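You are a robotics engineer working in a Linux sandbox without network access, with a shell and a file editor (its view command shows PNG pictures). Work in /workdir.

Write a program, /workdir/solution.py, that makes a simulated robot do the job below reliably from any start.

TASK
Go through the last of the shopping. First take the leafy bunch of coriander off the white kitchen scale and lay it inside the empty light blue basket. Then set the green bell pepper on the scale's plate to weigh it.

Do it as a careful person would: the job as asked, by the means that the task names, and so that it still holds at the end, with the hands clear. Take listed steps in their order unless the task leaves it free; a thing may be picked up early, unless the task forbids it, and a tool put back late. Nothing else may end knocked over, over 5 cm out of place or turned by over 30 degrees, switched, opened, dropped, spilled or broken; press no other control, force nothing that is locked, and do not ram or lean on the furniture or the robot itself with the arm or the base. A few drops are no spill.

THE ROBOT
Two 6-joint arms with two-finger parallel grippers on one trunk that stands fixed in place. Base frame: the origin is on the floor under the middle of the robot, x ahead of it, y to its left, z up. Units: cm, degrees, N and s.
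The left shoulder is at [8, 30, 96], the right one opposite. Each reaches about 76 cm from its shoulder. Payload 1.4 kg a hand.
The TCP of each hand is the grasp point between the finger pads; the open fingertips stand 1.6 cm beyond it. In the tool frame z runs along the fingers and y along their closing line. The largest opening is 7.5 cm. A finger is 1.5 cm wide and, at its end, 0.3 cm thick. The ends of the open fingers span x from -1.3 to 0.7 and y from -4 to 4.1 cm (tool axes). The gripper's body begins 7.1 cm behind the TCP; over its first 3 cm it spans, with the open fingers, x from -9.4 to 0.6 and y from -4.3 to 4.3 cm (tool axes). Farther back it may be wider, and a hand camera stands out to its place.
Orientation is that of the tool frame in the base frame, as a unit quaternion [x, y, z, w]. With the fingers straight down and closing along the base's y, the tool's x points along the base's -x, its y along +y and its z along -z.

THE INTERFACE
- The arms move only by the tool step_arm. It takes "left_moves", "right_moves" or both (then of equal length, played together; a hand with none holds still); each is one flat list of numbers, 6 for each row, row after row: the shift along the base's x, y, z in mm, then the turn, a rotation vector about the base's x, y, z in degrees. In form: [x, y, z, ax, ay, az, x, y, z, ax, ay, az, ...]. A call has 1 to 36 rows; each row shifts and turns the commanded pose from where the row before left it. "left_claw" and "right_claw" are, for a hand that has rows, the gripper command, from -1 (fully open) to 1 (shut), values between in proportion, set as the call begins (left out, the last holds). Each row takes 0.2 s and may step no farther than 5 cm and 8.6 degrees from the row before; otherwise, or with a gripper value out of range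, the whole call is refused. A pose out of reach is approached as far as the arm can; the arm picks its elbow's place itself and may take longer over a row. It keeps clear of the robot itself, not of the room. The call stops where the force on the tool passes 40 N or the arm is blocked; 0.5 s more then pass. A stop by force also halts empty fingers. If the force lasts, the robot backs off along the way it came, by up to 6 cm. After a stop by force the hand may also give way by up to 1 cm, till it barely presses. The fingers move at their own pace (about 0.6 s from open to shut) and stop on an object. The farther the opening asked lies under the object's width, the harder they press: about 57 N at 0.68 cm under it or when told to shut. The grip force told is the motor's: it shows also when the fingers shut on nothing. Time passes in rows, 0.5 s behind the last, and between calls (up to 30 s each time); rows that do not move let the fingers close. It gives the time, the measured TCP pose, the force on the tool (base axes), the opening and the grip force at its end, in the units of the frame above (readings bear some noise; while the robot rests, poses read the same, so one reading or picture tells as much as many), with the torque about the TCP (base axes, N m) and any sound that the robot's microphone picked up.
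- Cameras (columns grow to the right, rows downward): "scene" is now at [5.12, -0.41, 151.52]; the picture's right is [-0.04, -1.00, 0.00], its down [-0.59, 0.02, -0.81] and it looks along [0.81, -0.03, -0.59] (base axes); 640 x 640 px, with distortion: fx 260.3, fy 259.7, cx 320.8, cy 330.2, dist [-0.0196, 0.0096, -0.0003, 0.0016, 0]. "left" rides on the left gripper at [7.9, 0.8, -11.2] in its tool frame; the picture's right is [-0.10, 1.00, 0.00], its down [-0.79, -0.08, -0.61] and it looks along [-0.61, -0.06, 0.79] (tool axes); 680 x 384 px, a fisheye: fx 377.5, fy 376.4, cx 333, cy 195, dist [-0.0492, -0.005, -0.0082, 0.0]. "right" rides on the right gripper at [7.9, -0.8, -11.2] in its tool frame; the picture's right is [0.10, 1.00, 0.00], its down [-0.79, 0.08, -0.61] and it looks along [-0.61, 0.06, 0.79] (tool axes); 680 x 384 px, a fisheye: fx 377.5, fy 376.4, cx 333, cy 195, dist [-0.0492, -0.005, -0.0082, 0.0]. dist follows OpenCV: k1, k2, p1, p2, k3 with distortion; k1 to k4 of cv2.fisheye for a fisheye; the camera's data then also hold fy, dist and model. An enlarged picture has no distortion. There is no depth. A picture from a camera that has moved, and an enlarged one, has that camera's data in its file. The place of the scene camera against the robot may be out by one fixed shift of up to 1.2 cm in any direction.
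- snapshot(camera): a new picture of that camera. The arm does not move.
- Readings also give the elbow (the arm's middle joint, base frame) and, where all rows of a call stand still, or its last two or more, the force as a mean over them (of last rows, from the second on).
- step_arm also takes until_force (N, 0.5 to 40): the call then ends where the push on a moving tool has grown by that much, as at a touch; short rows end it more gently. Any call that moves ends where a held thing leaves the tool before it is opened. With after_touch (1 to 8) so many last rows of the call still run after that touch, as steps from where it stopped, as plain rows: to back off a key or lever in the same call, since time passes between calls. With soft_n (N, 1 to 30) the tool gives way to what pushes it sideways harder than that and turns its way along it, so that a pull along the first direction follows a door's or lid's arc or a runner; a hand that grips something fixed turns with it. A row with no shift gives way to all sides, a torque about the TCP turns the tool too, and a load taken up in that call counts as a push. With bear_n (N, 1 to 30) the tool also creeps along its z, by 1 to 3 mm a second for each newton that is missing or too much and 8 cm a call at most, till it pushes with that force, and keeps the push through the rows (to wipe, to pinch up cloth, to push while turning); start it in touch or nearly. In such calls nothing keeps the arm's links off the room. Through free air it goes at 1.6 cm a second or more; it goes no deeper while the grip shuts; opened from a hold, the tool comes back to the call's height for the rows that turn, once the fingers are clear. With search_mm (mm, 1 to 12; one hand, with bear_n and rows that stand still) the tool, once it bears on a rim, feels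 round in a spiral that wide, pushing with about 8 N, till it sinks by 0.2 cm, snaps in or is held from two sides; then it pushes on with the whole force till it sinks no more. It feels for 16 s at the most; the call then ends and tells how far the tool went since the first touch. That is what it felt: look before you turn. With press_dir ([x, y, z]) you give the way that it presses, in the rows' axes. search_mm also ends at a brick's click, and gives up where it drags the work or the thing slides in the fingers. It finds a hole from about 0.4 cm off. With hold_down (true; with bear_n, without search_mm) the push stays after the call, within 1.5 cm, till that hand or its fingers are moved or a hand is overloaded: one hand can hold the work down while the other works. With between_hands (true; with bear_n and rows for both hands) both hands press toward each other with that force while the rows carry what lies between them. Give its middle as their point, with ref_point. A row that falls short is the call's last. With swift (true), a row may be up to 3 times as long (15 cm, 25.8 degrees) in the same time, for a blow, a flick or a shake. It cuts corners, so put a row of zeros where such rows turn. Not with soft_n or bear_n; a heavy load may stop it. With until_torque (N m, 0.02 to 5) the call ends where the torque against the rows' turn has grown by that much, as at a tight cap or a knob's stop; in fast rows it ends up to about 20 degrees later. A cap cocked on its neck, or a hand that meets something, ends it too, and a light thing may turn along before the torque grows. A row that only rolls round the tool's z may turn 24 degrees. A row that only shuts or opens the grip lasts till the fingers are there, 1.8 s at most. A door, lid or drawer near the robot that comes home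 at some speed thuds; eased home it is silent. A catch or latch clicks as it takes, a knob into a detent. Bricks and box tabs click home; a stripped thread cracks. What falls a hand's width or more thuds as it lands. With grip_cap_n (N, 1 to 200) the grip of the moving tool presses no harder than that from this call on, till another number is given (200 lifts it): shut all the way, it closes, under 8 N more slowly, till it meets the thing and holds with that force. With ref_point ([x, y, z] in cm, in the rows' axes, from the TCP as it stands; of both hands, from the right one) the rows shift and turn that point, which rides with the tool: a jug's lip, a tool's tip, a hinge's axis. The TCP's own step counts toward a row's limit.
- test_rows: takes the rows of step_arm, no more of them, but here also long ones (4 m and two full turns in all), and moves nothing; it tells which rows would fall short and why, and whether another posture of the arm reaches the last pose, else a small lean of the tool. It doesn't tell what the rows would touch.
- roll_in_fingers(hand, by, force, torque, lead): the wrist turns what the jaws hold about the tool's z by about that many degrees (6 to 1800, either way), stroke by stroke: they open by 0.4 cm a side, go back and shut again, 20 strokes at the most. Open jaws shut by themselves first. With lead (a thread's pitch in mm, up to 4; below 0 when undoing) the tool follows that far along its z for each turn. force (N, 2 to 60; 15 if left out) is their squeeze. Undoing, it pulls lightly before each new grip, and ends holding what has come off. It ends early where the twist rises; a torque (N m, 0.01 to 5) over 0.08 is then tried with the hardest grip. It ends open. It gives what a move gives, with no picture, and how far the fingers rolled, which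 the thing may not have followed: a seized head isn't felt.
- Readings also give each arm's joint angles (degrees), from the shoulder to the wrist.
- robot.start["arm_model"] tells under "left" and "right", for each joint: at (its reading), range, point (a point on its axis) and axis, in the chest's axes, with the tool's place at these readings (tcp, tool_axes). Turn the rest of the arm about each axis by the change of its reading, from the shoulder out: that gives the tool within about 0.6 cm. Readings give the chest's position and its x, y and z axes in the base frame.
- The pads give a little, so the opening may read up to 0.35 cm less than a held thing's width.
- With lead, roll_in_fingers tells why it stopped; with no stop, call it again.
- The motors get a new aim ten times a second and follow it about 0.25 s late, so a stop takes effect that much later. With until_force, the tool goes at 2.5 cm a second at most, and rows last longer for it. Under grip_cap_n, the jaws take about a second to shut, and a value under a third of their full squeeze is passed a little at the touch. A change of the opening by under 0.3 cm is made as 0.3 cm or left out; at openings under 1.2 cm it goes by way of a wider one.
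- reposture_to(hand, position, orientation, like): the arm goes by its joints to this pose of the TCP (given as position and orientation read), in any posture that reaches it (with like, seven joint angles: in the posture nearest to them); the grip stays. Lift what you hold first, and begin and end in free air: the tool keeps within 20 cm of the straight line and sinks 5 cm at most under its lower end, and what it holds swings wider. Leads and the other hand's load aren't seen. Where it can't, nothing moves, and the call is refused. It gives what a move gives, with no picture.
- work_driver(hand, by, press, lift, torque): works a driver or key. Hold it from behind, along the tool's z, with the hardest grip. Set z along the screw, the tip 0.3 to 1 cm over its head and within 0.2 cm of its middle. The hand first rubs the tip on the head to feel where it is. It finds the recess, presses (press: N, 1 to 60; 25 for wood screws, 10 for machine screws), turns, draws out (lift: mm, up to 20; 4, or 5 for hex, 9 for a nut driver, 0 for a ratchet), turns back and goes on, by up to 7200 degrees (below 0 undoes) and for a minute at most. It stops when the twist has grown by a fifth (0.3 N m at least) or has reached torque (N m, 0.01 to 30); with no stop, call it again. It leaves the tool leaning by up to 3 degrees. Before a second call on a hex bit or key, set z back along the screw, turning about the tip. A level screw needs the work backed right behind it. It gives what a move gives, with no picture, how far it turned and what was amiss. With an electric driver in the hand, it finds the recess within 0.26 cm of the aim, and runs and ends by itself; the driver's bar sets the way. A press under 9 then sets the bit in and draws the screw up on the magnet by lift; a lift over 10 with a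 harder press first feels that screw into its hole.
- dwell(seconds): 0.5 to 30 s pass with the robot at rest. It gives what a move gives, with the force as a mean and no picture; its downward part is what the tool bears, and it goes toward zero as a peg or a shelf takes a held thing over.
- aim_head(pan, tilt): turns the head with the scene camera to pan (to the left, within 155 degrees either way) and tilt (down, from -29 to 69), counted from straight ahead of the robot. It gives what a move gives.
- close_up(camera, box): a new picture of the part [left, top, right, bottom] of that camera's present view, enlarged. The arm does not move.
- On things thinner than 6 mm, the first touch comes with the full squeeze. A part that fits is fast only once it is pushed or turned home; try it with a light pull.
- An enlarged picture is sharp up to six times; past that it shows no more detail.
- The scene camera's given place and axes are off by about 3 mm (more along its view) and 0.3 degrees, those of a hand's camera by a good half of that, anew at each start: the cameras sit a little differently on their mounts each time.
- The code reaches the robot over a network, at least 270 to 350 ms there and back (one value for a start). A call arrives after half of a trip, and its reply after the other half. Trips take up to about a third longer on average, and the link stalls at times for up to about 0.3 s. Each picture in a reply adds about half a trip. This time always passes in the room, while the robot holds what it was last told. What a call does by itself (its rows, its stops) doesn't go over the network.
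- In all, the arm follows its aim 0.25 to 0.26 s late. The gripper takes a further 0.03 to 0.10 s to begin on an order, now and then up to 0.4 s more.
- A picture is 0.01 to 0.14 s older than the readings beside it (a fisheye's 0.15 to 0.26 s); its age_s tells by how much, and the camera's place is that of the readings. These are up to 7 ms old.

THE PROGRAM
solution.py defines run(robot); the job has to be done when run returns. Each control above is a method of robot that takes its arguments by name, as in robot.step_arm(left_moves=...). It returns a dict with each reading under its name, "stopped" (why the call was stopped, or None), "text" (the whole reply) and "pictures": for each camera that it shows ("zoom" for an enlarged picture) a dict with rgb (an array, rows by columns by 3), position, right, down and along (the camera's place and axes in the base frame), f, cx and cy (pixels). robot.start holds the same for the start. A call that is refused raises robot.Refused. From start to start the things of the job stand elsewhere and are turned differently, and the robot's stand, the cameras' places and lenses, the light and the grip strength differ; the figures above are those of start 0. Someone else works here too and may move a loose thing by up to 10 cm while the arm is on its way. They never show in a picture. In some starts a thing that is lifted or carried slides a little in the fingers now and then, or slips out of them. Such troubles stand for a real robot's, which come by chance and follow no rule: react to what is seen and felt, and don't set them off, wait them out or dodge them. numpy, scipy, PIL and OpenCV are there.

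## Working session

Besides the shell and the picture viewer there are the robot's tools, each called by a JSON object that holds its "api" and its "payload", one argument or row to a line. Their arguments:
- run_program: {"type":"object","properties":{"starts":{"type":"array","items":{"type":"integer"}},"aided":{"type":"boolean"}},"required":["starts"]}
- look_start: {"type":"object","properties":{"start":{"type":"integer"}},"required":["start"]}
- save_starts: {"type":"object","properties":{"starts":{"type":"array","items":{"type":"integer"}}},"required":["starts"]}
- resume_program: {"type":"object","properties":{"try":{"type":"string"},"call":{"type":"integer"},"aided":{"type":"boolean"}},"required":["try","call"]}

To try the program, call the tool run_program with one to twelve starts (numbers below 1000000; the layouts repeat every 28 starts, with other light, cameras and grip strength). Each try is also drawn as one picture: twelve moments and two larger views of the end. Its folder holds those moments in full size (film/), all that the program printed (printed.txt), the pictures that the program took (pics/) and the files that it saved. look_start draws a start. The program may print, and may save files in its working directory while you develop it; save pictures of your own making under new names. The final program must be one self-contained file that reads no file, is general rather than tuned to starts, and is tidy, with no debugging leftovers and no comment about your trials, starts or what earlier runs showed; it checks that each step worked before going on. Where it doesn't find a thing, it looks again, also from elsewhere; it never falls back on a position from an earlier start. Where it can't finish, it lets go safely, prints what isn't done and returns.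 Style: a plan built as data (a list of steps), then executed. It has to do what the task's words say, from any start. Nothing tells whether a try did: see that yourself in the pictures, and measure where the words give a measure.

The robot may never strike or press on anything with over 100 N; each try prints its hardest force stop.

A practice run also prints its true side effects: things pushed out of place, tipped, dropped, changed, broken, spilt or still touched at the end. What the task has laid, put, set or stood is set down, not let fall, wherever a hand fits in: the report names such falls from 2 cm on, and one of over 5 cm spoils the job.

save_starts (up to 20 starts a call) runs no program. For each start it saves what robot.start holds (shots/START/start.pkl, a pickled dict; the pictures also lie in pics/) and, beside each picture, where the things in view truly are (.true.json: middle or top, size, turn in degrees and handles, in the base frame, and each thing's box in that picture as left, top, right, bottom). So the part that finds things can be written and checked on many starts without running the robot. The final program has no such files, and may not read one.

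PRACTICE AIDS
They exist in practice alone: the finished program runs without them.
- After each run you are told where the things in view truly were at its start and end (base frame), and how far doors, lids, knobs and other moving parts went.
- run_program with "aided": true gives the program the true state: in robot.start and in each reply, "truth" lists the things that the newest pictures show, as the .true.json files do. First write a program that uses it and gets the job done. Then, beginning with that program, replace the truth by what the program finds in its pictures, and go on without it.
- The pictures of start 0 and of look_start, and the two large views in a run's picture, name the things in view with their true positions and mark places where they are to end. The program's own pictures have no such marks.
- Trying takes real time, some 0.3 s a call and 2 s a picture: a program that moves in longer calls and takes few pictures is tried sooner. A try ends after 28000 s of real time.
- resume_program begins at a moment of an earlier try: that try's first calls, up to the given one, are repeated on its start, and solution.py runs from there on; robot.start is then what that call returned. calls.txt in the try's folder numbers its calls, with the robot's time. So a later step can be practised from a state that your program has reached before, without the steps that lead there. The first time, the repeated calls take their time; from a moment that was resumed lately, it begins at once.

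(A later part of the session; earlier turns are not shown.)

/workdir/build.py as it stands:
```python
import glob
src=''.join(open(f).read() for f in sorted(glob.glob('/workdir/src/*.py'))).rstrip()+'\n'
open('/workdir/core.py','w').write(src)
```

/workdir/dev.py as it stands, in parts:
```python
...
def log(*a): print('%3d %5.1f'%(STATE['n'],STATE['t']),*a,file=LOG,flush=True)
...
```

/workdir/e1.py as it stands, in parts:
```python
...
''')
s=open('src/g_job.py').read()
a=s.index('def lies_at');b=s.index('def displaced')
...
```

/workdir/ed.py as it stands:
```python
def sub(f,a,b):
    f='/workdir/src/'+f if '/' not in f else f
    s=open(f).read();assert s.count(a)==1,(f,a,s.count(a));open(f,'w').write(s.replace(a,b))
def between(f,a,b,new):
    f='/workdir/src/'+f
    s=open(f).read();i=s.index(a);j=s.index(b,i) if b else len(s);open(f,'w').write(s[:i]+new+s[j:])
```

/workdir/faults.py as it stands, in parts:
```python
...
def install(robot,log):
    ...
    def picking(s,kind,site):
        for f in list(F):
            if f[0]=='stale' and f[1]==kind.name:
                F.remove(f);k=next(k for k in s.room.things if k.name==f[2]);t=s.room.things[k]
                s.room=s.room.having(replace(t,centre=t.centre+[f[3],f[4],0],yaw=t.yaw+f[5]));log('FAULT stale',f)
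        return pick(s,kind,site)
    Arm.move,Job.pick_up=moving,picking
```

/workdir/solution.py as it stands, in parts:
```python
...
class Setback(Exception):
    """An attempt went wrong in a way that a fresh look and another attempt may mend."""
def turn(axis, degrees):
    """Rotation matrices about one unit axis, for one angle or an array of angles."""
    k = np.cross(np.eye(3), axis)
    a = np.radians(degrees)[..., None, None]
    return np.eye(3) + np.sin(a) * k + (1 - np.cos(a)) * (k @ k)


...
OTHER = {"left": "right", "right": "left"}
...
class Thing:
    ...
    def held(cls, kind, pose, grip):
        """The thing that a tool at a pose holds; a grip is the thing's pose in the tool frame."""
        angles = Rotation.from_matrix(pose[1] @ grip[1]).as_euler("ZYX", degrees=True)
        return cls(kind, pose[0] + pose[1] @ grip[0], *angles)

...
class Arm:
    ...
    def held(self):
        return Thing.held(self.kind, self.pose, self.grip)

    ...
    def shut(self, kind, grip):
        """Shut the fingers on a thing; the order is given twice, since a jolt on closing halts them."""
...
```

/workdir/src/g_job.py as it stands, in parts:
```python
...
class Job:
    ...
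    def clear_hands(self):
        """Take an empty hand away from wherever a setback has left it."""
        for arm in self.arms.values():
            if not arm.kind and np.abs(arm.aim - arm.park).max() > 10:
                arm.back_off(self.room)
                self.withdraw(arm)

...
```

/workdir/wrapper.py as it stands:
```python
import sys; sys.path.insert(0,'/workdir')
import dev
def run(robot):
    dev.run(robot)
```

{"api": "run_program", "payload": {
  "starts": [49,1006,1016,1102,1203,1304]
}}

```text
start 49: the program ran to its end; ended at 257 s after 112 calls; force stops 0; side effects: none; picture: runs/020_start49/film.png
truly, at the start (base frame, cm): coriander bunch middle [50.0, 11.6, 89.5], turned -90.0 degrees; blue basket top [43.1, -28.6, 86.4], turned -173.0 degrees; green pepper middle [48.0, 43.6, 88.6], turned 0.0 degrees; kitchen scale pan top [49.8, 9.1, 87.8], turned -90.0 degrees; right basket handle middle [32.8, -29.8, 98.6], turned to -0.0 degrees (shut 0.0, open 100.0); blue basket middle [43.1, -28.6, 92.5], turned -173.0 degrees; kitchen scale middle [48.0, 9.1, 86.9], turned -90.0 degrees; kitchen scale tare button middle [39.4, 3.6, 87.9], slid to -0.0 (shut 0.0, open 0.2); left basket handle middle [53.4, -27.3, 98.6], turned to -0.0 degrees (shut 0.0, open 100.0); measuring jug middle [48.0, 62.0, 93.2], turned 110.0 degrees; top left unit drawer middle [53.8, 33.5, 73.5], slid to 0.0 (shut 0.0, open 47.5); green bean middle [67.7, -49.7, 93.5], turned -107.0 degrees
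truly, at the end (base frame, cm): coriander bunch middle [44.5, -29.4, 88.1], turned 170.0 degrees; blue basket top [43.1, -28.6, 86.4], turned -173.0 degrees; green pepper middle [49.9, 9.4, 90.4], turned -121.0 degrees; kitchen scale pan top [49.8, 9.1, 87.8], turned -90.0 degrees; right basket handle middle [32.8, -29.8, 98.6], turned to -0.0 degrees (shut 0.0, open 100.0); measuring jug middle [48.0, 62.0, 93.2], turned 110.0 degrees; blue basket middle [43.1, -28.6, 92.5], turned -173.0 degrees; left basket handle middle [53.4, -27.3, 98.6], turned to -0.0 degrees (shut 0.0, open 100.0)
truly, parts that move: right basket handle turns from 0 (shut) to 100 (open) degrees: -0 at the start, -0 to -0 on the way, -0 at the end; kitchen scale tare button slides from 0 (shut) to 2 (open) mm: -0 at the start, -0 to -0 on the way, -0 at the end; left basket handle turns from 0 (shut) to 100 (open) degrees: -0 at the start, -0 to -0 on the way, -0 at the end; top left unit drawer slides from 0 (shut) to 475 (open) mm: 0 at the start, 0 to 0 on the way, 0 at the end; second left unit drawer slides from 0 (shut) to 475 (open) mm: 0 at the start, 0 to 0 on the way, 0 at the end; freezer box lid turns from 0 (shut) to 105 (open) degrees: -0 at the start, -0 to -0 on the way, -0 at the end; ceramic hot plate heat dial turns from 210 (shut) to 0 (open) degrees: 210 at the start, 210 to 210 on the way, 210 at the end; third left unit drawer slides from 0 (shut) to 475 (open) mm: 0 at the start, 0 to 0 on the way, 0 at the end
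Done: raise the hands out of the head camera's way.
Done: lay the coriander in the basket.
Done: set the pepper on the scale's plate.

start 1006: the program ran to its end; ended at 238 s after 113 calls; force stops 0; side effects: none; picture: runs/020_start1006/film.png
truly, at the start (base frame, cm): coriander bunch middle [48.7, 5.5, 89.5], turned -90.0 degrees; blue basket top [45.9, -31.0, 86.4], turned -86.0 degrees; green pepper middle [53.5, 25.2, 88.6], turned 105.0 degrees; kitchen scale pan top [48.5, 3.0, 87.8], turned -90.0 degrees; blue basket middle [45.9, -31.0, 92.5], turned -86.0 degrees; left basket handle middle [45.1, -20.7, 98.6], turned to -0.0 degrees (shut 0.0, open 100.0); right basket handle middle [46.7, -41.4, 98.6], turned to -0.0 degrees (shut 0.0, open 100.0); top left unit drawer middle [58.8, 38.5, 73.5], slid to 0.0 (shut 0.0, open 47.5); kitchen scale tare button middle [38.1, -2.5, 87.9], slid to -0.0 (shut 0.0, open 0.2); kitchen scale middle [46.7, 3.0, 86.9], turned -90.0 degrees; second left unit drawer middle [58.8, 38.5, 60.1], slid to 0.0 (shut 0.0, open 47.5); green bean middle [72.7, -44.7, 93.5], turned -107.0 degrees; green bean middle [72.7, -46.7, 94.5], turned -103.0 degrees; green bean middle [73.2, -47.7, 93.3], turned -99.0 degrees; measuring jug middle [53.0, 67.0, 93.2], turned 110.0 degrees; green bean middle [77.0, -42.4, 91.9], turned -132.0 degrees
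truly, at the end (base frame, cm): coriander bunch middle [47.6, -31.2, 88.1], turned 105.0 degrees; blue basket top [46.0, -31.0, 86.4], turned -86.0 degrees; green pepper middle [48.9, 3.1, 90.4], turned 41.0 degrees; kitchen scale pan top [48.5, 3.0, 87.8], turned -90.0 degrees; right basket handle middle [46.7, -41.3, 98.6], turned to -0.0 degrees (shut 0.0, open 100.0); blue basket middle [46.0, -31.0, 92.5], turned -86.0 degrees; measuring jug middle [53.0, 67.0, 93.2], turned 110.0 degrees; left basket handle middle [45.2, -20.6, 98.6], turned to -0.0 degrees (shut 0.0, open 100.0)
truly, parts that move: left basket handle turns from 0 (shut) to 100 (open) degrees: -0 at the start, -0 to -0 on the way, -0 at the end; right basket handle turns from 0 (shut) to 100 (open) degrees: -0 at the start, -0 to -0 on the way, -0 at the end; top left unit drawer slides from 0 (shut) to 475 (open) mm: 0 at the start, 0 to 0 on the way, 0 at the end; kitchen scale tare button slides from 0 (shut) to 2 (open) mm: -0 at the start, -0 to -0 on the way, -0 at the end; second left unit drawer slides from 0 (shut) to 475 (open) mm: 0 at the start, 0 to 0 on the way, 0 at the end; freezer box lid turns from 0 (shut) to 105 (open) degrees: -0 at the start, -0 to -0 on the way, -0 at the end; third left unit drawer slides from 0 (shut) to 475 (open) mm: 0 at the start, 0 to 0 on the way, 0 at the end
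Done: raise the hands out of the head camera's way.
Done: lay the coriander in the basket.
Done: set the pepper on the scale's plate.

start 1016: the program ran to its end; ended at 329 s after 135 calls; force stops 0; side effects: none; picture: runs/020_start1016/film.png
truly, at the start (base frame, cm): coriander bunch middle [55.0, 9.1, 89.5], turned -90.0 degrees; green pepper middle [66.6, 34.9, 88.6], turned 7.0 degrees; kitchen scale pan top [54.8, 6.6, 87.8], turned -90.0 degrees; blue basket middle [52.5, -29.1, 92.5], turned 83.0 degrees; left basket handle middle [51.3, -39.4, 98.6], turned to -0.0 degrees (shut 0.0, open 100.0); top left unit drawer middle [58.8, 38.5, 73.5], slid to 0.0 (shut 0.0, open 47.5); kitchen scale middle [53.0, 6.6, 86.9], turned -90.0 degrees; right basket handle middle [53.7, -18.8, 98.6], turned to -0.0 degrees (shut 0.0, open 100.0); kitchen scale tare button middle [44.4, 1.1, 87.9], slid to -0.0 (shut 0.0, open 0.2); second left unit drawer middle [58.8, 38.5, 60.1], slid to 0.0 (shut 0.0, open 47.5); measuring jug middle [53.0, 67.0, 93.2], turned 110.0 degrees; mortar middle [53.7, -37.5, 53.9], turned -90.0 degrees; green bean middle [72.7, -44.7, 93.5], turned -107.0 degrees; left middle cupboard door middle [38.9, -11.7, 48.5], turned to 0.0 degrees (shut 0.0, open 108.0)
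truly, at the end (base frame, cm): coriander bunch middle [53.5, -29.0, 88.4], turned 84.0 degrees; blue basket top [53.0, -29.2, 86.4], turned 83.0 degrees; green pepper middle [54.8, 6.3, 90.4], turned -40.0 degrees; kitchen scale pan top [54.8, 6.6, 87.8], turned -90.0 degrees; left basket handle middle [51.7, -39.5, 98.6], turned to -0.0 degrees (shut 0.0, open 100.0); blue basket middle [53.0, -29.2, 92.5], turned 83.0 degrees
truly, parts that move: left basket handle turns from 0 (shut) to 100 (open) degrees: -0 at the start, -0 to -0 on the way, -0 at the end; top left unit drawer slides from 0 (shut) to 475 (open) mm: 0 at the start, 0 to 0 on the way, 0 at the end; right basket handle turns from 0 (shut) to 100 (open) degrees: -0 at the start, -0 to -0 on the way, -0 at the end; kitchen scale tare button slides from 0 (shut) to 2 (open) mm: -0 at the start, -0 to -0 on the way, -0 at the end; second left unit drawer slides from 0 (shut) to 475 (open) mm: 0 at the start, 0 to 0 on the way, 0 at the end; left middle cupboard door turns from 0 (shut) to 108 (open) degrees: 0 at the start, 0 to 0 on the way, 0 at the end; freezer box lid turns from 0 (shut) to 105 (open) degrees: -0 at the start, -0 to -0 on the way, -0 at the end; ceramic hot plate heat dial turns from 210 (shut) to 0 (open) degrees: 210 at the start, 210 to 210 on the way, 210 at the end
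Done: raise the hands out of the head camera's way.
Done: lay the coriander in the basket.
Done: set the pepper on the scale's plate.

start 1102: the program ran to its end; ended at 242 s after 114 calls; force stops 0; side effects: none; picture: runs/020_start1102/film.png
truly, at the start (base frame, cm): coriander bunch middle [50.0, 29.3, 89.5], turned -90.0 degrees; blue basket top [49.5, -10.0, 86.4], turned 33.0 degrees; green pepper middle [71.0, 45.2, 88.6], turned 107.0 degrees; kitchen scale pan top [49.8, 26.8, 87.8], turned -90.0 degrees; kitchen scale tare button middle [39.4, 21.3, 87.9], slid to -0.0 (shut 0.0, open 0.2); left basket handle middle [40.8, -15.7, 98.6], turned to -0.0 degrees (shut 0.0, open 100.0); kitchen scale middle [48.0, 26.8, 86.9], turned -90.0 degrees; blue basket middle [49.5, -10.0, 92.5], turned 33.0 degrees; green bean middle [67.7, -41.7, 94.5], turned -103.0 degrees; top left unit drawer middle [53.8, 43.5, 73.5], slid to 0.0 (shut 0.0, open 47.5); green bean middle [72.0, -37.4, 91.9], turned -132.0 degrees; right basket handle middle [58.2, -4.3, 98.6], turned to -0.0 degrees (shut 0.0, open 100.0); green bean middle [69.7, -45.2, 93.9], turned -37.0 degrees; green bean middle [72.3, -37.9, 93.7], turned -132.0 degrees; green bean middle [72.7, -36.4, 93.4], turned -138.0 degrees; green bean middle [73.2, -34.7, 93.3], turned -158.0 degrees
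truly, at the end (base frame, cm): coriander bunch middle [51.8, -11.8, 88.2], turned -147.0 degrees; blue basket top [49.4, -9.9, 86.4], turned 33.0 degrees; green pepper middle [50.9, 28.2, 90.4], turned 29.0 degrees; kitchen scale pan top [49.8, 26.8, 87.8], turned -90.0 degrees; measuring jug middle [48.0, 72.0, 93.2], turned 110.0 degrees; left basket handle middle [40.7, -15.6, 98.6], turned to -0.0 degrees (shut 0.0, open 100.0); kitchen scale tare button middle [39.4, 21.3, 87.9], slid to -0.0 (shut 0.0, open 0.2)
truly, parts that move: kitchen scale tare button slides from 0 (shut) to 2 (open) mm: -0 at the start, -0 to -0 on the way, -0 at the end; left basket handle turns from 0 (shut) to 100 (open) degrees: -0 at the start, -0 to -0 on the way, -0 at the end; top left unit drawer slides from 0 (shut) to 475 (open) mm: 0 at the start, 0 to 0 on the way, 0 at the end; right basket handle turns from 0 (shut) to 100 (open) degrees: -0 at the start, -0 to -0 on the way, -0 at the end; freezer box lid turns from 0 (shut) to 105 (open) degrees: -0 at the start, -0 to -0 on the way, -0 at the end; second left unit drawer slides from 0 (shut) to 475 (open) mm: 0 at the start, 0 to 0 on the way, 0 at the end; ceramic hot plate heat dial turns from 210 (shut) to 0 (open) degrees: 210 at the start, 210 to 210 on the way, 210 at the end
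Done: raise the hands out of the head camera's way.
Done: lay the coriander in the basket.
Done: set the pepper on the scale's plate.

start 1203: the program ran to its end; ended at 242 s after 111 calls; force stops 0; side effects: none; picture: runs/020_start1203/film.png
truly, at the start (base frame, cm): coriander bunch middle [50.0, 10.4, 89.5], turned -90.0 degrees; green pepper middle [65.2, 22.5, 88.6], turned 114.0 degrees; kitchen scale pan top [49.8, 7.9, 87.8], turned -90.0 degrees; blue basket middle [44.0, -28.0, 92.5], turned 89.0 degrees; left basket handle middle [43.7, -38.4, 98.6], turned to -0.0 degrees (shut 0.0, open 100.0); right basket handle middle [44.3, -17.6, 98.6], turned to -0.0 degrees (shut 0.0, open 100.0); top left unit drawer middle [53.8, 38.5, 73.5], slid to 0.0 (shut 0.0, open 47.5); kitchen scale middle [48.0, 7.9, 86.9], turned -90.0 degrees; kitchen scale tare button middle [39.4, 2.4, 87.9], slid to -0.0 (shut 0.0, open 0.2); second left unit drawer middle [53.8, 38.5, 60.1], slid to 0.0 (shut 0.0, open 47.5); green bean middle [73.2, -39.7, 93.3], turned -158.0 degrees; green bean middle [72.3, -42.9, 93.7], turned -132.0 degrees; green bean middle [73.1, -42.9, 93.9], turned -137.0 degrees; green bean middle [72.0, -45.5, 94.3], turned -146.0 degrees; green bean middle [72.6, -45.5, 94.9], turned -38.0 degrees; green bean middle [72.1, -46.4, 93.9], turned -149.0 degrees
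truly, at the end (base frame, cm): coriander bunch middle [45.1, -27.3, 88.1], turned -113.0 degrees; blue basket top [44.0, -28.0, 86.4], turned 89.0 degrees; green pepper middle [51.1, 7.4, 90.4], turned 120.0 degrees; kitchen scale pan top [49.8, 7.9, 87.8], turned -90.0 degrees; left basket handle middle [43.7, -38.4, 98.6], turned to -0.0 degrees (shut 0.0, open 100.0); measuring jug middle [48.0, 67.0, 93.2], turned 110.0 degrees; blue basket middle [44.0, -28.0, 92.5], turned 89.0 degrees; right basket handle middle [44.2, -17.6, 98.6], turned to -0.0 degrees (shut 0.0, open 100.0)
truly, parts that move: left basket handle turns from 0 (shut) to 100 (open) degrees: -0 at the start, -0 to -0 on the way, -0 at the end; right basket handle turns from 0 (shut) to 100 (open) degrees: -0 at the start, -0 to -0 on the way, -0 at the end; top left unit drawer slides from 0 (shut) to 475 (open) mm: 0 at the start, 0 to 0 on the way, 0 at the end; kitchen scale tare button slides from 0 (shut) to 2 (open) mm: -0 at the start, -0 to -0 on the way, -0 at the end; second left unit drawer slides from 0 (shut) to 475 (open) mm: 0 at the start, 0 to 0 on the way, 0 at the end; freezer box lid turns from 0 (shut) to 105 (open) degrees: -0 at the start, -0 to -0 on the way, -0 at the end; ceramic hot plate heat dial turns from 210 (shut) to 0 (open) degrees: 210 at the start, 210 to 210 on the way, 210 at the end
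Done: raise the hands out of the head camera's way.
Done: lay the coriander in the basket.
Done: set the pepper on the scale's plate.

start 1304: the program ran to its end; ended at 235 s after 115 calls; force stops 0; side effects: none; picture: runs/020_start1304/film.png
truly, at the start (base frame, cm): coriander bunch middle [50.0, -0.7, 89.5], turned -90.0 degrees; green pepper middle [59.3, 28.7, 88.6], turned -178.0 degrees; kitchen scale pan top [49.8, -3.2, 87.8], turned -90.0 degrees; kitchen scale tare button middle [39.4, -8.7, 87.9], slid to -0.0 (shut 0.0, open 0.2); kitchen scale middle [48.0, -3.2, 86.9], turned -90.0 degrees; blue basket middle [45.1, -37.7, 92.5], turned -7.0 degrees; top left unit drawer middle [53.8, 38.5, 73.5], slid to 0.0 (shut 0.0, open 47.5); right basket handle middle [55.4, -39.1, 98.6], turned to -0.0 degrees (shut 0.0, open 100.0); left basket handle middle [34.8, -36.3, 98.6], turned to -0.0 degrees (shut 0.0, open 100.0); green bean middle [67.7, -44.7, 93.5], turned -107.0 degrees; second left unit drawer middle [53.8, 38.5, 60.1], slid to 0.0 (shut 0.0, open 47.5); green bean middle [67.7, -46.7, 94.5], turned -103.0 degrees; green bean middle [72.3, -42.9, 93.7], turned -132.0 degrees; green bean middle [68.2, -47.7, 93.3], turned -99.0 degrees; green bean middle [73.1, -42.9, 93.9], turned -137.0 degrees; green bean middle [75.2, -41.9, 93.9], turned -168.0 degrees
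truly, at the end (base frame, cm): coriander bunch middle [45.3, -38.0, 88.1], turned -5.0 degrees; blue basket top [45.1, -37.7, 86.4], turned -7.0 degrees; green pepper middle [49.9, -3.0, 90.4], turned 115.0 degrees; kitchen scale pan top [49.8, -3.2, 87.8], turned -90.0 degrees; left basket handle middle [34.8, -36.3, 98.6], turned to -0.0 degrees (shut 0.0, open 100.0); blue basket middle [45.1, -37.7, 92.5], turned -7.0 degrees; right basket handle middle [55.4, -39.1, 98.6], turned to -0.0 degrees (shut 0.0, open 100.0)
truly, parts that move: kitchen scale tare button slides from 0 (shut) to 2 (open) mm: -0 at the start, -0 to -0 on the way, -0 at the end; top left unit drawer slides from 0 (shut) to 475 (open) mm: 0 at the start, 0 to 0 on the way, 0 at the end; right basket handle turns from 0 (shut) to 100 (open) degrees: -0 at the start, -0 to -0 on the way, -0 at the end; left basket handle turns from 0 (shut) to 100 (open) degrees: -0 at the start, -0 to -0 on the way, -0 at the end; second left unit drawer slides from 0 (shut) to 475 (open) mm: 0 at the start, 0 to 0 on the way, 0 at the end; freezer box lid turns from 0 (shut) to 105 (open) degrees: -0 at the start, -0 to -0 on the way, -0 at the end; ceramic hot plate heat dial turns from 210 (shut) to 0 (open) degrees: 210 at the start, 210 to 210 on the way, 210 at the end
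Done: raise the hands out of the head camera's way.
Done: lay the coriander in the basket.
Done: set the pepper on the scale's plate.
```

View /workdir/runs/020_start49/film.png

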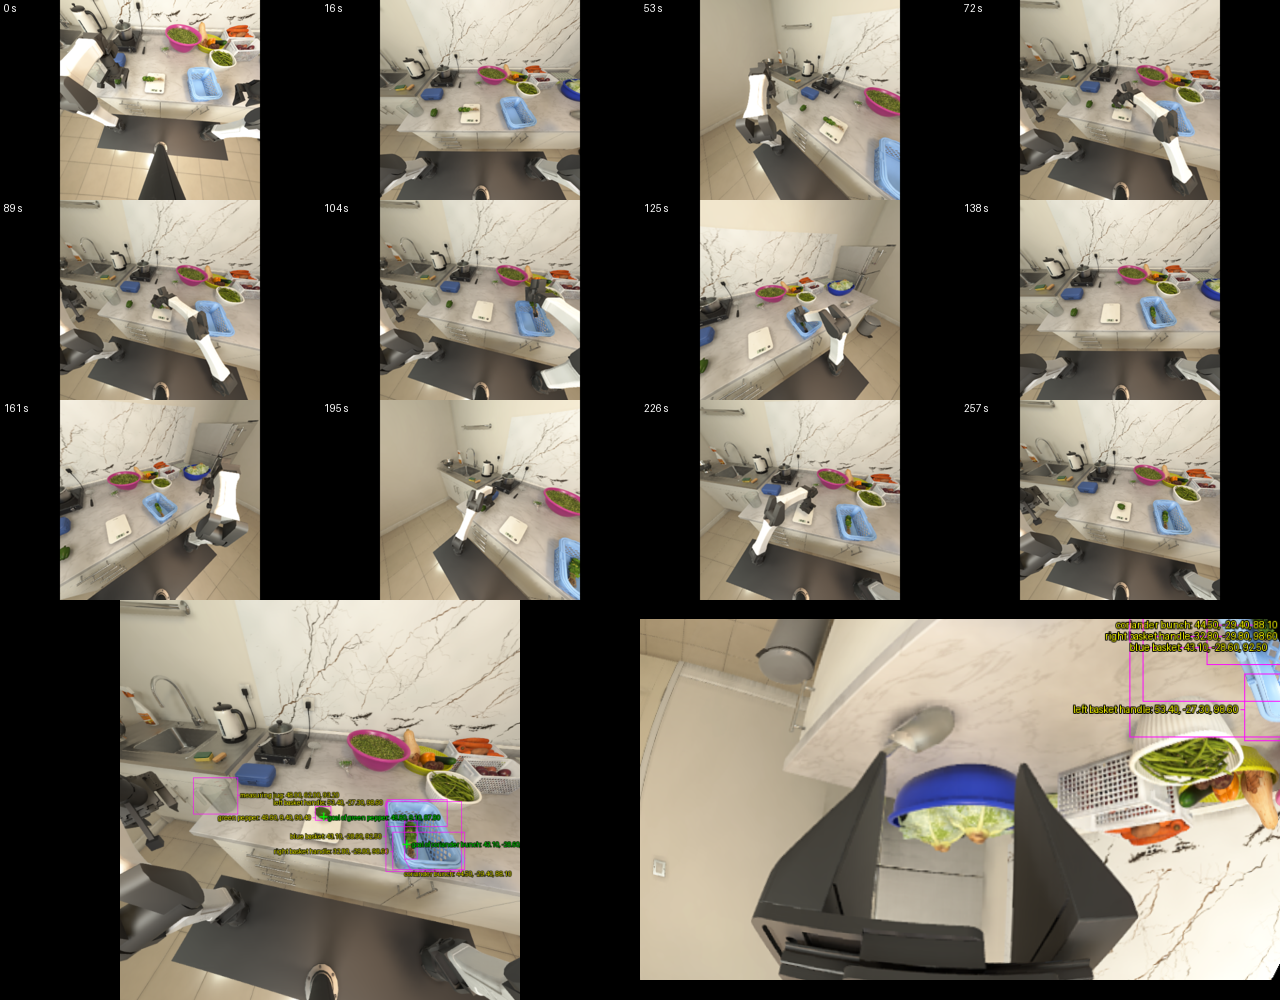

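```bash
cd /workdir && cp solution.py old/solution_020.py; cat runs/020_start49/calls.txt | cut -c1-110 | sed -n 1,112p | awk 'NR%1==0' | head -70
```

```text
1 1.5 s step_arm
2 3.6 s step_arm
3 6.7 s step_arm
4 8.8 s step_arm
5 11.1 s step_arm
6 13.9 s step_arm
7 15.5 s aim_head
8 15.8 s snapshot
9 19.4 s aim_head
10 19.8 s close_up
11 22.3 s aim_head
12 22.7 s close_up
13 25.6 s aim_head
14 26.0 s close_up
15 52.8 s step_arm
16 62.3 s step_arm
17 64.0 s aim_head
18 64.4 s close_up
19 67.0 s dwell
20 67.3 s snapshot
21 70.9 s step_arm
22 72.4 s dwell
23 72.7 s snapshot
24 75.4 s step_arm
25 76.7 s step_arm
26 78.1 s step_arm
27 79.3 s step_arm
28 80.8 s dwell
29 81.2 s snapshot
30 83.9 s step_arm
31 85.3 s step_arm
32 89.0 s step_arm
33 90.7 s step_arm
34 92.5 s step_arm
35 94.1 s dwell
36 94.4 s snapshot
37 104.0 s step_arm
38 105.5 s dwell
39 105.9 s snapshot
40 108.2 s aim_head
41 108.5 s close_up
42 110.4 s aim_head
43 110.8 s close_up
44 117.3 s step_arm
45 118.7 s step_arm
46 120.0 s step_arm
47 123.2 s step_arm
48 124.7 s step_arm
49 127.3 s step_arm
50 128.7 s dwell
51 129.1 s snapshot
52 135.7 s step_arm
53 137.4 s aim_head
54 137.8 s snapshot
55 140.9 s aim_head
56 141.3 s close_up
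57 144.2 s aim_head
58 144.5 s close_up
59 147.7 s aim_head
60 148.1 s close_up
61 150.9 s aim_head
62 151.3 s snapshot
63 154.5 s aim_head
64 154.8 s close_up
65 157.6 s aim_head
66 158.0 s close_up
67 161.4 s aim_head
68 161.7 s close_up
69 168.9 s step_arm
70 174.6 s step_arm
```

```bash
cd /workdir && cat > e3.py <<'EOF'
from ed import *
sub('g_job.py','''        """Take an empty hand away from wherever a setback has left it."""
        for arm in self.arms.values():
''','''        """After a setback, feel whether a hand still holds its thing, and take an empty one away."""
        for arm in self.arms.values():
            if arm.kind:
                with suppress(Setback):
                    arm.shut(arm.kind, arm.grip)
''')
sub('/workdir/faults.py','''        return pick(s,kind,site)
''','''        arm=pick(s,kind,site)
        for f in list(F):
            if f[0]=='slide' and f[1]==kind.name:
                F.remove(f);arm.grip=arm.grip[0]+[f[2],0,f[3]],turn(Y,f[4])@arm.grip[1];log('FAULT slide',f)
        return arm
    take,deliver=Job.take,Job.deliver
    def taking(s,arm,kind,*a):
        other=s.arms[OTHER[arm.hand]]
        if other.kind and ['giverdrop'] in F:
            F.remove(['giverdrop']);log('FAULT giver drops at',other.held.centre)
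            other.robot.step_arm(**{f'{other.hand}_moves':[0]*18,f'{other.hand}_claw':-1.0})
            other.robot.step_arm(**{f'{other.hand}_moves':[0]*18,f'{other.hand}_claw':1.0})
        return take(s,arm,kind,*a)
    def delivering(s,arm,site):
        if ['stuck',arm.kind.name] in F: raise Setback('FAULT stuck')
        return deliver(s,arm,site)
    Job.take,Job.deliver=taking,delivering
''')
EOF
python3 e3.py && python3 build.py && cp wrapper.py solution.py && cat > faults.json <<'EOF'
{"13": [["drop","coriander",0.9,2]], "15": [["drop","coriander",0.6]], "9": [["giverdrop"]], "7": [["drop","coriander",0.75]], "11": [["drop","coriander",0.85],["drop","pepper",0.15]],
 "16": [["slide","coriander",1,-1.2,15],["slide","pepper",0.5,-1.2,0]], "17": [["stuck","pepper"]], "18": [["drop","coriander",0.68]]}
EOF
python3 -c "print([28*12+i for i in (13,15,9,7,11,16,17,18)])"
```

```text
[349, 351, 345, 343, 347, 352, 353, 354]
```

{"api": "run_program", "payload": {
  "starts": [349,351,345,343,347,352,353,354],
  "aided": true
}}

```text
start 349: the program ran to its end; ended at 808 s after 289 calls; force stops 0; side effects: none; picture: runs/021_start349/film.png
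truly, at the start (base frame, cm): coriander bunch middle [60.0, 11.7, 89.5], turned -90.0 degrees; blue basket top [64.0, -14.3, 86.4], turned -11.0 degrees; green pepper middle [70.1, 39.7, 88.6], turned 57.0 degrees; kitchen scale pan top [59.8, 9.2, 87.8], turned -90.0 degrees; left basket handle middle [53.8, -12.2, 98.6], turned to -0.0 degrees (shut 0.0, open 100.0); kitchen scale middle [58.0, 9.2, 86.9], turned -90.0 degrees; kitchen scale tare button middle [49.4, 3.7, 87.9], slid to -0.0 (shut 0.0, open 0.2); blue basket middle [64.0, -14.3, 92.5], turned -11.0 degrees; top left unit drawer middle [63.8, 38.5, 73.5], slid to 0.0 (shut 0.0, open 47.5); right basket handle middle [74.2, -16.4, 98.6], turned to -0.0 degrees (shut 0.0, open 100.0); second left unit drawer middle [63.8, 38.5, 60.1], slid to 0.0 (shut 0.0, open 47.5); green bean middle [77.7, -44.7, 93.5], turned -107.0 degrees; measuring jug middle [58.0, 67.0, 93.2], turned 110.0 degrees; green bean middle [77.7, -46.7, 94.5], turned -103.0 degrees; green bean middle [78.2, -47.7, 93.3], turned -99.0 degrees; left middle cupboard door middle [43.9, -11.7, 48.5], turned to 0.0 degrees (shut 0.0, open 108.0)
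truly, at the end (base frame, cm): coriander bunch middle [68.6, -11.8, 88.1], turned 6.0 degrees; green pepper middle [59.8, 9.2, 90.4], turned -1.0 degrees; kitchen scale pan top [59.8, 9.2, 87.8], turned -90.0 degrees
truly, parts that move: left basket handle turns from 0 (shut) to 100 (open) degrees: -0 at the start, -0 to -0 on the way, -0 at the end; kitchen scale tare button slides from 0 (shut) to 2 (open) mm: -0 at the start, -0 to -0 on the way, -0 at the end; top left unit drawer slides from 0 (shut) to 475 (open) mm: 0 at the start, 0 to 0 on the way, 0 at the end; right basket handle turns from 0 (shut) to 100 (open) degrees: -0 at the start, -0 to -0 on the way, -0 at the end; second left unit drawer slides from 0 (shut) to 475 (open) mm: 0 at the start, 0 to 0 on the way, 0 at the end; left middle cupboard door turns from 0 (shut) to 108 (open) degrees: 0 at the start, 0 to 0 on the way, 0 at the end; freezer box lid turns from 0 (shut) to 105 (open) degrees: -0 at the start, -0 to -0 on the way, -0 at the end; ceramic hot plate heat dial turns from 210 (shut) to 0 (open) degrees: 210 at the start, 210 to 210 on the way, 210 at the end
Done: raise the hands out of the head camera's way.
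Setback: the coriander is not in the right hand.
Setback: the right arm fell short of its aim.
Setback: the right arm fell short of its aim.
Setback: the coriander is not where it was.
Setback: the coriander is not where it was.
Setback: the coriander is not where it was.
Done: lay the coriander in the basket.
Done: set the pepper on the scale's plate.

start 351: the program ran to its end; ended at 335 s after 146 calls; force stops 0; side effects: none; picture: runs/021_start351/film.png
truly, at the start (base frame, cm): coriander bunch middle [55.0, -5.9, 89.5], turned -90.0 degrees; green pepper middle [48.1, 17.9, 88.6], turned 35.0 degrees; kitchen scale pan top [54.8, -8.4, 87.8], turned -90.0 degrees; kitchen scale tare button middle [44.4, -13.9, 87.9], slid to -0.0 (shut 0.0, open 0.2); blue basket middle [49.5, -45.0, 92.5], turned 71.0 degrees; top left unit drawer middle [58.8, 33.5, 73.5], slid to 0.0 (shut 0.0, open 47.5); right basket handle middle [52.8, -35.2, 98.6], turned to -0.0 degrees (shut 0.0, open 100.0); left basket handle middle [46.2, -54.8, 98.6], turned to -0.0 degrees (shut 0.0, open 100.0); kitchen scale middle [53.0, -8.4, 86.9], turned -90.0 degrees; second left unit drawer middle [58.8, 33.5, 60.1], slid to 0.0 (shut 0.0, open 47.5); measuring jug middle [53.0, 62.0, 93.2], turned 110.0 degrees; left middle cupboard door middle [38.9, -16.7, 48.5], turned to 0.0 degrees (shut 0.0, open 108.0); freezer box lid middle [76.7, 54.0, 92.7], turned to -0.0 degrees (shut 0.0, open 105.0); freezer box middle [77.0, 54.0, 88.1], turned -87.0 degrees
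truly, at the end (base frame, cm): coriander bunch middle [52.0, -45.7, 88.1], turned 61.0 degrees; green pepper middle [56.2, -7.3, 90.4], turned -22.0 degrees; kitchen scale pan top [54.8, -8.4, 87.8], turned -90.0 degrees; left basket handle middle [46.5, -54.6, 98.6], turned to -0.0 degrees (shut 0.0, open 100.0); blue basket middle [50.5, -45.0, 92.5], turned 67.0 degrees; right basket handle middle [54.5, -35.4, 98.6], turned to -0.0 degrees (shut 0.0, open 100.0)
truly, parts that move: kitchen scale tare button slides from 0 (shut) to 2 (open) mm: -0 at the start, -0 to -0 on the way, -0 at the end; top left unit drawer slides from 0 (shut) to 475 (open) mm: 0 at the start, 0 to 0 on the way, 0 at the end; right basket handle turns from 0 (shut) to 100 (open) degrees: -0 at the start, -0 to -0 on the way, -0 at the end; left basket handle turns from 0 (shut) to 100 (open) degrees: -0 at the start, -0 to -0 on the way, -0 at the end; second left unit drawer slides from 0 (shut) to 475 (open) mm: 0 at the start, 0 to 0 on the way, 0 at the end; left middle cupboard door turns from 0 (shut) to 108 (open) degrees: 0 at the start, 0 to 0 on the way, 0 at the end; freezer box lid turns from 0 (shut) to 105 (open) degrees: -0 at the start, -0 to -0 on the way, -0 at the end
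Done: raise the hands out of the head camera's way.
Setback: the coriander is not in the right hand.
Done: lay the coriander in the basket.
Done: set the pepper on the scale's plate.

start 345: the program ran to its end; ended at 445 s after 190 calls; force stops 0; side effects: none; picture: runs/021_start345/film.png
truly, at the start (base frame, cm): coriander bunch middle [55.0, 19.0, 89.5], turned -90.0 degrees; blue basket top [57.1, -13.3, 86.4], turned -179.0 degrees; green pepper middle [65.7, 40.6, 88.6], turned 121.0 degrees; kitchen scale pan top [54.8, 16.5, 87.8], turned -90.0 degrees; kitchen scale middle [53.0, 16.5, 86.9], turned -90.0 degrees; kitchen scale tare button middle [44.4, 11.0, 87.9], slid to -0.0 (shut 0.0, open 0.2); right basket handle middle [46.7, -13.5, 98.6], turned to -0.0 degrees (shut 0.0, open 100.0); blue basket middle [57.1, -13.3, 92.5], turned -179.0 degrees; top left unit drawer middle [58.8, 38.5, 73.5], slid to 0.0 (shut 0.0, open 47.5); left basket handle middle [67.5, -13.1, 98.6], turned to -0.0 degrees (shut 0.0, open 100.0); second left unit drawer middle [58.8, 38.5, 60.1], slid to 0.0 (shut 0.0, open 47.5); green bean middle [72.7, -46.7, 94.5], turned -103.0 degrees; green bean middle [73.2, -47.7, 93.3], turned -99.0 degrees; measuring jug middle [53.0, 67.0, 93.2], turned 110.0 degrees; green bean middle [77.0, -42.4, 91.9], turned -132.0 degrees; green bean middle [74.6, -47.5, 92.3], turned -100.0 degrees
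truly, at the end (base frame, cm): coriander bunch middle [57.4, -12.2, 88.1], turned -171.0 degrees; blue basket top [57.8, -13.7, 86.4], turned -179.0 degrees; green pepper middle [55.7, 15.5, 90.4], turned 114.0 degrees; kitchen scale pan top [54.8, 16.5, 87.8], turned -90.0 degrees
truly, parts that move: kitchen scale tare button slides from 0 (shut) to 2 (open) mm: -0 at the start, -0 to -0 on the way, -0 at the end; right basket handle turns from 0 (shut) to 100 (open) degrees: -0 at the start, -0 to -0 on the way, -0 at the end; top left unit drawer slides from 0 (shut) to 475 (open) mm: 0 at the start, 0 to 0 on the way, 0 at the end; left basket handle turns from 0 (shut) to 100 (open) degrees: -0 at the start, -0 to -0 on the way, -0 at the end; second left unit drawer slides from 0 (shut) to 475 (open) mm: 0 at the start, 0 to 0 on the way, 0 at the end; freezer box lid turns from 0 (shut) to 105 (open) degrees: -0 at the start, -0 to -0 on the way, -0 at the end; ceramic hot plate heat dial turns from 210 (shut) to 0 (open) degrees: 210 at the start, 210 to 210 on the way, 210 at the end; third left unit drawer slides from 0 (shut) to 475 (open) mm: 0 at the start, 0 to 0 on the way, 0 at the end
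Done: raise the hands out of the head camera's way.
Setback: the coriander is not where it was.
Done: lay the coriander in the basket.
Done: set the pepper on the scale's plate.

start 343: the program ran to its end; ended at 535 s after 210 calls; force stops 0; side effects: none; picture: runs/021_start343/film.png
truly, at the start (base frame, cm): coriander bunch middle [44.1, 5.5, 89.5], turned -90.0 degrees; blue basket top [44.5, -28.6, 86.4], turned -172.0 degrees; green pepper middle [61.3, 18.8, 88.6], turned -18.0 degrees; kitchen scale pan top [43.9, 3.0, 87.8], turned -90.0 degrees; right basket handle middle [34.2, -30.0, 98.6], turned to -0.0 degrees (shut 0.0, open 100.0); blue basket middle [44.5, -28.6, 92.5], turned -172.0 degrees; kitchen scale middle [42.1, 3.0, 86.9], turned -90.0 degrees; kitchen scale tare button middle [33.5, -2.5, 87.9], slid to -0.0 (shut 0.0, open 0.2); left basket handle middle [54.8, -27.2, 98.6], turned to -0.0 degrees (shut 0.0, open 100.0); top left unit drawer middle [53.8, 38.5, 73.5], slid to 0.0 (shut 0.0, open 47.5); measuring jug middle [48.0, 67.0, 93.2], turned 110.0 degrees
truly, at the end (base frame, cm): coriander bunch middle [45.9, -30.2, 88.4], turned -2.0 degrees; blue basket top [44.7, -29.0, 86.4], turned -174.0 degrees; green pepper middle [44.6, 3.0, 90.4], turned -42.0 degrees; kitchen scale pan top [43.9, 3.0, 87.8], turned -90.0 degrees; right basket handle middle [34.4, -30.1, 98.6], turned to -0.0 degrees (shut 0.0, open 100.0); blue basket middle [44.7, -29.0, 92.5], turned -174.0 degrees
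truly, parts that move: right basket handle turns from 0 (shut) to 100 (open) degrees: -0 at the start, -0 to -0 on the way, -0 at the end; kitchen scale tare button slides from 0 (shut) to 2 (open) mm: -0 at the start, -0 to -0 on the way, -0 at the end; left basket handle turns from 0 (shut) to 100 (open) degrees: -0 at the start, -0 to -0 on the way, -0 at the end; top left unit drawer slides from 0 (shut) to 475 (open) mm: 0 at the start, 0 to 0 on the way, 0 at the end; second left unit drawer slides from 0 (shut) to 475 (open) mm: 0 at the start, 0 to 0 on the way, 0 at the end; freezer box lid turns from 0 (shut) to 105 (open) degrees: -0 at the start, -0 to -0 on the way, -0 at the end; ceramic hot plate heat dial turns from 210 (shut) to 0 (open) degrees: 210 at the start, 210 to 210 on the way, 210 at the end
Done: raise the hands out of the head camera's way.
Setback: the coriander is not in the right hand.
Setback: the coriander is not where it was.
Setback: the coriander is not where it was.
Done: lay the coriander in the basket.
Done: set the pepper on the scale's plate.

start 347: the program ran to its end; ended at 700 s after 267 calls; force stops 0; side effects: none; picture: runs/021_start347/film.png
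truly, at the start (base frame, cm): coriander bunch middle [53.3, 5.5, 89.5], turned -90.0 degrees; blue basket top [47.2, -34.0, 86.4], turned -87.0 degrees; green pepper middle [55.1, 21.6, 88.6], turned 140.0 degrees; kitchen scale pan top [53.1, 3.0, 87.8], turned -90.0 degrees; right basket handle middle [47.7, -44.4, 98.6], turned to -0.0 degrees (shut 0.0, open 100.0); blue basket middle [47.2, -34.0, 92.5], turned -87.0 degrees; left basket handle middle [46.7, -23.6, 98.6], turned to -0.0 degrees (shut 0.0, open 100.0); kitchen scale middle [51.3, 3.0, 86.9], turned -90.0 degrees; kitchen scale tare button middle [42.7, -2.5, 87.9], slid to -0.0 (shut 0.0, open 0.2); top left unit drawer middle [53.8, 38.5, 73.5], slid to 0.0 (shut 0.0, open 47.5); measuring jug middle [48.0, 67.0, 93.2], turned 110.0 degrees; green bean middle [67.7, -46.7, 94.5], turned -103.0 degrees; green bean middle [67.7, -44.7, 93.5], turned -107.0 degrees
truly, at the end (base frame, cm): coriander bunch middle [54.8, -27.1, 100.9], turned 140.0 degrees; blue basket top [47.4, -34.0, 86.4], turned -88.0 degrees; green pepper middle [55.1, 21.6, 88.6], turned 140.0 degrees; kitchen scale pan top [53.1, 3.0, 87.8], turned -90.0 degrees; right basket handle middle [47.8, -44.3, 98.6], turned to -0.0 degrees (shut 0.0, open 100.0); blue basket middle [47.4, -34.0, 92.5], turned -88.0 degrees; left basket handle middle [46.9, -23.6, 98.6], turned to -0.0 degrees (shut 0.0, open 100.0)
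truly, parts that move: right basket handle turns from 0 (shut) to 100 (open) degrees: -0 at the start, -0 to -0 on the way, -0 at the end; left basket handle turns from 0 (shut) to 100 (open) degrees: -0 at the start, -0 to -0 on the way, -0 at the end; kitchen scale tare button slides from 0 (shut) to 2 (open) mm: -0 at the start, -0 to -0 on the way, -0 at the end; top left unit drawer slides from 0 (shut) to 475 (open) mm: 0 at the start, 0 to 0 on the way, 0 at the end; second left unit drawer slides from 0 (shut) to 475 (open) mm: 0 at the start, 0 to 0 on the way, 0 at the end
Done: raise the hands out of the head camera's way.
Setback: the coriander is not in the right hand.
Setback: the coriander is not to be seen.
Setback: the coriander is not to be seen.
Setback: the coriander is not to be seen.
Setback: the coriander is not to be seen.
Setback: the coriander is not to be seen.
Setback: the coriander is not to be seen.
Setback: the coriander is not to be seen.
Setback: the coriander is not to be seen.
Stopped: no success in 8 attempts. Not done: lay the coriander in the basket; set the pepper on the scale's plate.

start 352: the program ran to its end; ended at 255 s after 124 calls; force stops 0; side effects: none; picture: runs/021_start352/film.png
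truly, at the start (base frame, cm): coriander bunch middle [50.0, -0.7, 89.5], turned -90.0 degrees; green pepper middle [59.3, 28.7, 88.6], turned -178.0 degrees; kitchen scale pan top [49.8, -3.2, 87.8], turned -90.0 degrees; kitchen scale tare button middle [39.4, -8.7, 87.9], slid to -0.0 (shut 0.0, open 0.2); kitchen scale middle [48.0, -3.2, 86.9], turned -90.0 degrees; blue basket middle [45.1, -37.7, 92.5], turned -7.0 degrees; top left unit drawer middle [53.8, 38.5, 73.5], slid to 0.0 (shut 0.0, open 47.5); right basket handle middle [55.4, -39.1, 98.6], turned to -0.0 degrees (shut 0.0, open 100.0); left basket handle middle [34.8, -36.3, 98.6], turned to -0.0 degrees (shut 0.0, open 100.0); green bean middle [67.7, -44.7, 93.5], turned -107.0 degrees; green bean middle [73.2, -39.7, 93.3], turned -158.0 degrees; second left unit drawer middle [53.8, 38.5, 60.1], slid to 0.0 (shut 0.0, open 47.5); green bean middle [72.0, -42.4, 91.9], turned -132.0 degrees; green bean middle [72.7, -41.4, 93.4], turned -138.0 degrees; green bean middle [72.3, -42.9, 93.7], turned -132.0 degrees; green bean middle [67.7, -46.7, 94.5], turned -103.0 degrees
truly, at the end (base frame, cm): coriander bunch middle [46.0, -38.2, 88.1], turned -4.0 degrees; blue basket top [45.1, -37.7, 86.4], turned -7.0 degrees; green pepper middle [50.1, -3.0, 90.4], turned 112.0 degrees; kitchen scale pan top [49.8, -3.2, 87.8], turned -90.0 degrees; left basket handle middle [34.8, -36.3, 98.6], turned to -0.0 degrees (shut 0.0, open 100.0); blue basket middle [45.1, -37.7, 92.5], turned -7.0 degrees; right basket handle middle [55.4, -39.1, 98.6], turned to -0.0 degrees (shut 0.0, open 100.0)
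truly, parts that move: kitchen scale tare button slides from 0 (shut) to 2 (open) mm: -0 at the start, -0 to -0 on the way, -0 at the end; top left unit drawer slides from 0 (shut) to 475 (open) mm: 0 at the start, 0 to 0 on the way, 0 at the end; right basket handle turns from 0 (shut) to 100 (open) degrees: -0 at the start, -0 to -0 on the way, -0 at the end; left basket handle turns from 0 (shut) to 100 (open) degrees: -0 at the start, -0 to -0 on the way, -0 at the end; second left unit drawer slides from 0 (shut) to 475 (open) mm: 0 at the start, 0 to 0 on the way, 0 at the end; freezer box lid turns from 0 (shut) to 105 (open) degrees: -0 at the start, -0 to -0 on the way, -0 at the end; ceramic hot plate heat dial turns from 210 (shut) to 0 (open) degrees: 210 at the start, 210 to 210 on the way, 210 at the end
Done: raise the hands out of the head camera's way.
Done: lay the coriander in the basket.
Done: set the pepper on the scale's plate.

start 353: the program ran to its end; ended at 283 s after 119 calls; force stops 0; side effects: none; picture: runs/021_start353/film.png
truly, at the start (base frame, cm): coriander bunch middle [55.0, 27.0, 89.5], turned -90.0 degrees; blue basket top [59.5, -5.2, 86.4], turned 112.0 degrees; green pepper middle [55.1, 46.8, 88.6], turned -173.0 degrees; kitchen scale pan top [54.8, 24.5, 87.8], turned -90.0 degrees; kitchen scale tare button middle [44.4, 19.0, 87.9], slid to -0.0 (shut 0.0, open 0.2); kitchen scale middle [53.0, 24.5, 86.9], turned -90.0 degrees; top left unit drawer middle [58.8, 43.5, 73.5], slid to 0.0 (shut 0.0, open 47.5); left basket handle middle [63.4, -14.8, 98.6], turned to -0.0 degrees (shut 0.0, open 100.0); right basket handle middle [55.6, 4.4, 98.6], turned to -0.0 degrees (shut 0.0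, open 100.0); blue basket middle [59.5, -5.2, 92.5], turned 112.0 degrees; green bean middle [72.7, -39.7, 93.5], turned -107.0 degrees; green bean middle [72.7, -41.7, 94.5], turned -103.0 degrees; green bean middle [73.2, -42.7, 93.3], turned -99.0 degrees; second left unit drawer middle [58.8, 43.5, 60.1], slid to 0.0 (shut 0.0, open 47.5); green bean middle [74.6, -42.5, 92.3], turned -100.0 degrees; green bean middle [77.0, -37.4, 91.9], turned -132.0 degrees
truly, at the end (base frame, cm): coriander bunch middle [62.0, -7.5, 88.1], turned -41.0 degrees; green pepper middle [54.6, 25.2, 90.4], turned 140.0 degrees; kitchen scale pan top [54.8, 24.5, 87.8], turned -90.0 degrees; measuring jug middle [53.0, 72.0, 93.2], turned 110.0 degrees
truly, parts that move: kitchen scale tare button slides from 0 (shut) to 2 (open) mm: -0 at the start, -0 to -0 on the way, -0 at the end; top left unit drawer slides from 0 (shut) to 475 (open) mm: 0 at the start, 0 to 0 on the way, 0 at the end; left basket handle turns from 0 (shut) to 100 (open) degrees: -0 at the start, -0 to -0 on the way, -0 at the end; right basket handle turns from 0 (shut) to 100 (open) degrees: -0 at the start, -0 to -0 on the way, -0 at the end; second left unit drawer slides from 0 (shut) to 475 (open) mm: 0 at the start, 0 to 0 on the way, 0 at the end; freezer box lid turns from 0 (shut) to 105 (open) degrees: -0 at the start, -0 to -0 on the way, -0 at the end; ceramic hot plate heat dial turns from 210 (shut) to 0 (open) degrees: 210 at the start, 210 to 210 on the way, 210 at the end; third left unit drawer slides from 0 (shut) to 475 (open) mm: 0 at the start, 0 to 0 on the way, 0 at the end
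Done: raise the hands out of the head camera's way.
Done: lay the coriander in the basket.
Setback: FAULT stuck.
Setback: FAULT stuck.
Setback: FAULT stuck.
Setback: FAULT stuck.
Setback: FAULT stuck.
Setback: FAULT stuck.
Setback: FAULT stuck.
Setback: FAULT stuck.
Stopped: no success in 8 attempts. Not done: set the pepper on the scale's plate.

start 354: the program ran to its end; ended at 364 s after 146 calls; force stops 0; side effects: none; picture: runs/021_start354/film.png
truly, at the start (base frame, cm): coriander bunch middle [50.0, 12.1, 89.5], turned -90.0 degrees; green pepper middle [45.4, 40.5, 88.6], turned 60.0 degrees; kitchen scale pan top [49.8, 9.6, 87.8], turned -90.0 degrees; right basket handle middle [46.2, -41.1, 98.6], turned to -0.0 degrees (shut 0.0, open 100.0); blue basket middle [47.6, -30.8, 92.5], turned -98.0 degrees; kitchen scale middle [48.0, 9.6, 86.9], turned -90.0 degrees; kitchen scale tare button middle [39.4, 4.1, 87.9], slid to -0.0 (shut 0.0, open 0.2); left basket handle middle [49.0, -20.5, 98.6], turned to -0.0 degrees (shut 0.0, open 100.0); measuring jug middle [48.0, 62.0, 93.2], turned 110.0 degrees; top left unit drawer middle [53.8, 33.5, 73.5], slid to 0.0 (shut 0.0, open 47.5)
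truly, at the end (base frame, cm): coriander bunch middle [48.0, -31.3, 88.2], turned -104.0 degrees; blue basket top [47.6, -30.8, 86.4], turned -98.0 degrees; green pepper middle [49.8, 9.2, 90.4], turned -42.0 degrees; kitchen scale pan top [49.8, 9.6, 87.8], turned -90.0 degrees; right basket handle middle [46.2, -41.0, 98.6], turned to -0.0 degrees (shut 0.0, open 100.0); blue basket middle [47.6, -30.8, 92.5], turned -98.0 degrees; left basket handle middle [49.1, -20.5, 98.6], turned to -0.0 degrees (shut 0.0, open 100.0)
truly, parts that move: right basket handle turns from 0 (shut) to 100 (open) degrees: -0 at the start, -0 to -0 on the way, -0 at the end; kitchen scale tare button slides from 0 (shut) to 2 (open) mm: -0 at the start, -0 to -0 on the way, -0 at the end; left basket handle turns from 0 (shut) to 100 (open) degrees: -0 at the start, -0 to -0 on the way, -0 at the end; top left unit drawer slides from 0 (shut) to 475 (open) mm: 0 at the start, 0 to 0 on the way, 0 at the end; second left unit drawer slides from 0 (shut) to 475 (open) mm: 0 at the start, 0 to 0 on the way, 0 at the end; freezer box lid turns from 0 (shut) to 105 (open) degrees: -0 at the start, -0 to -0 on the way, -0 at the end; ceramic hot plate heat dial turns from 210 (shut) to 0 (open) degrees: 210 at the start, 210 to 210 on the way, 210 at the end; third left unit drawer slides from 0 (shut) to 475 (open) mm: 0 at the start, 0 to 0 on the way, 0 at the end
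Done: raise the hands out of the head camera's way.
Setback: the coriander is not in the right hand.
Done: lay the coriander in the basket.
Done: set the pepper on the scale's plate.
```

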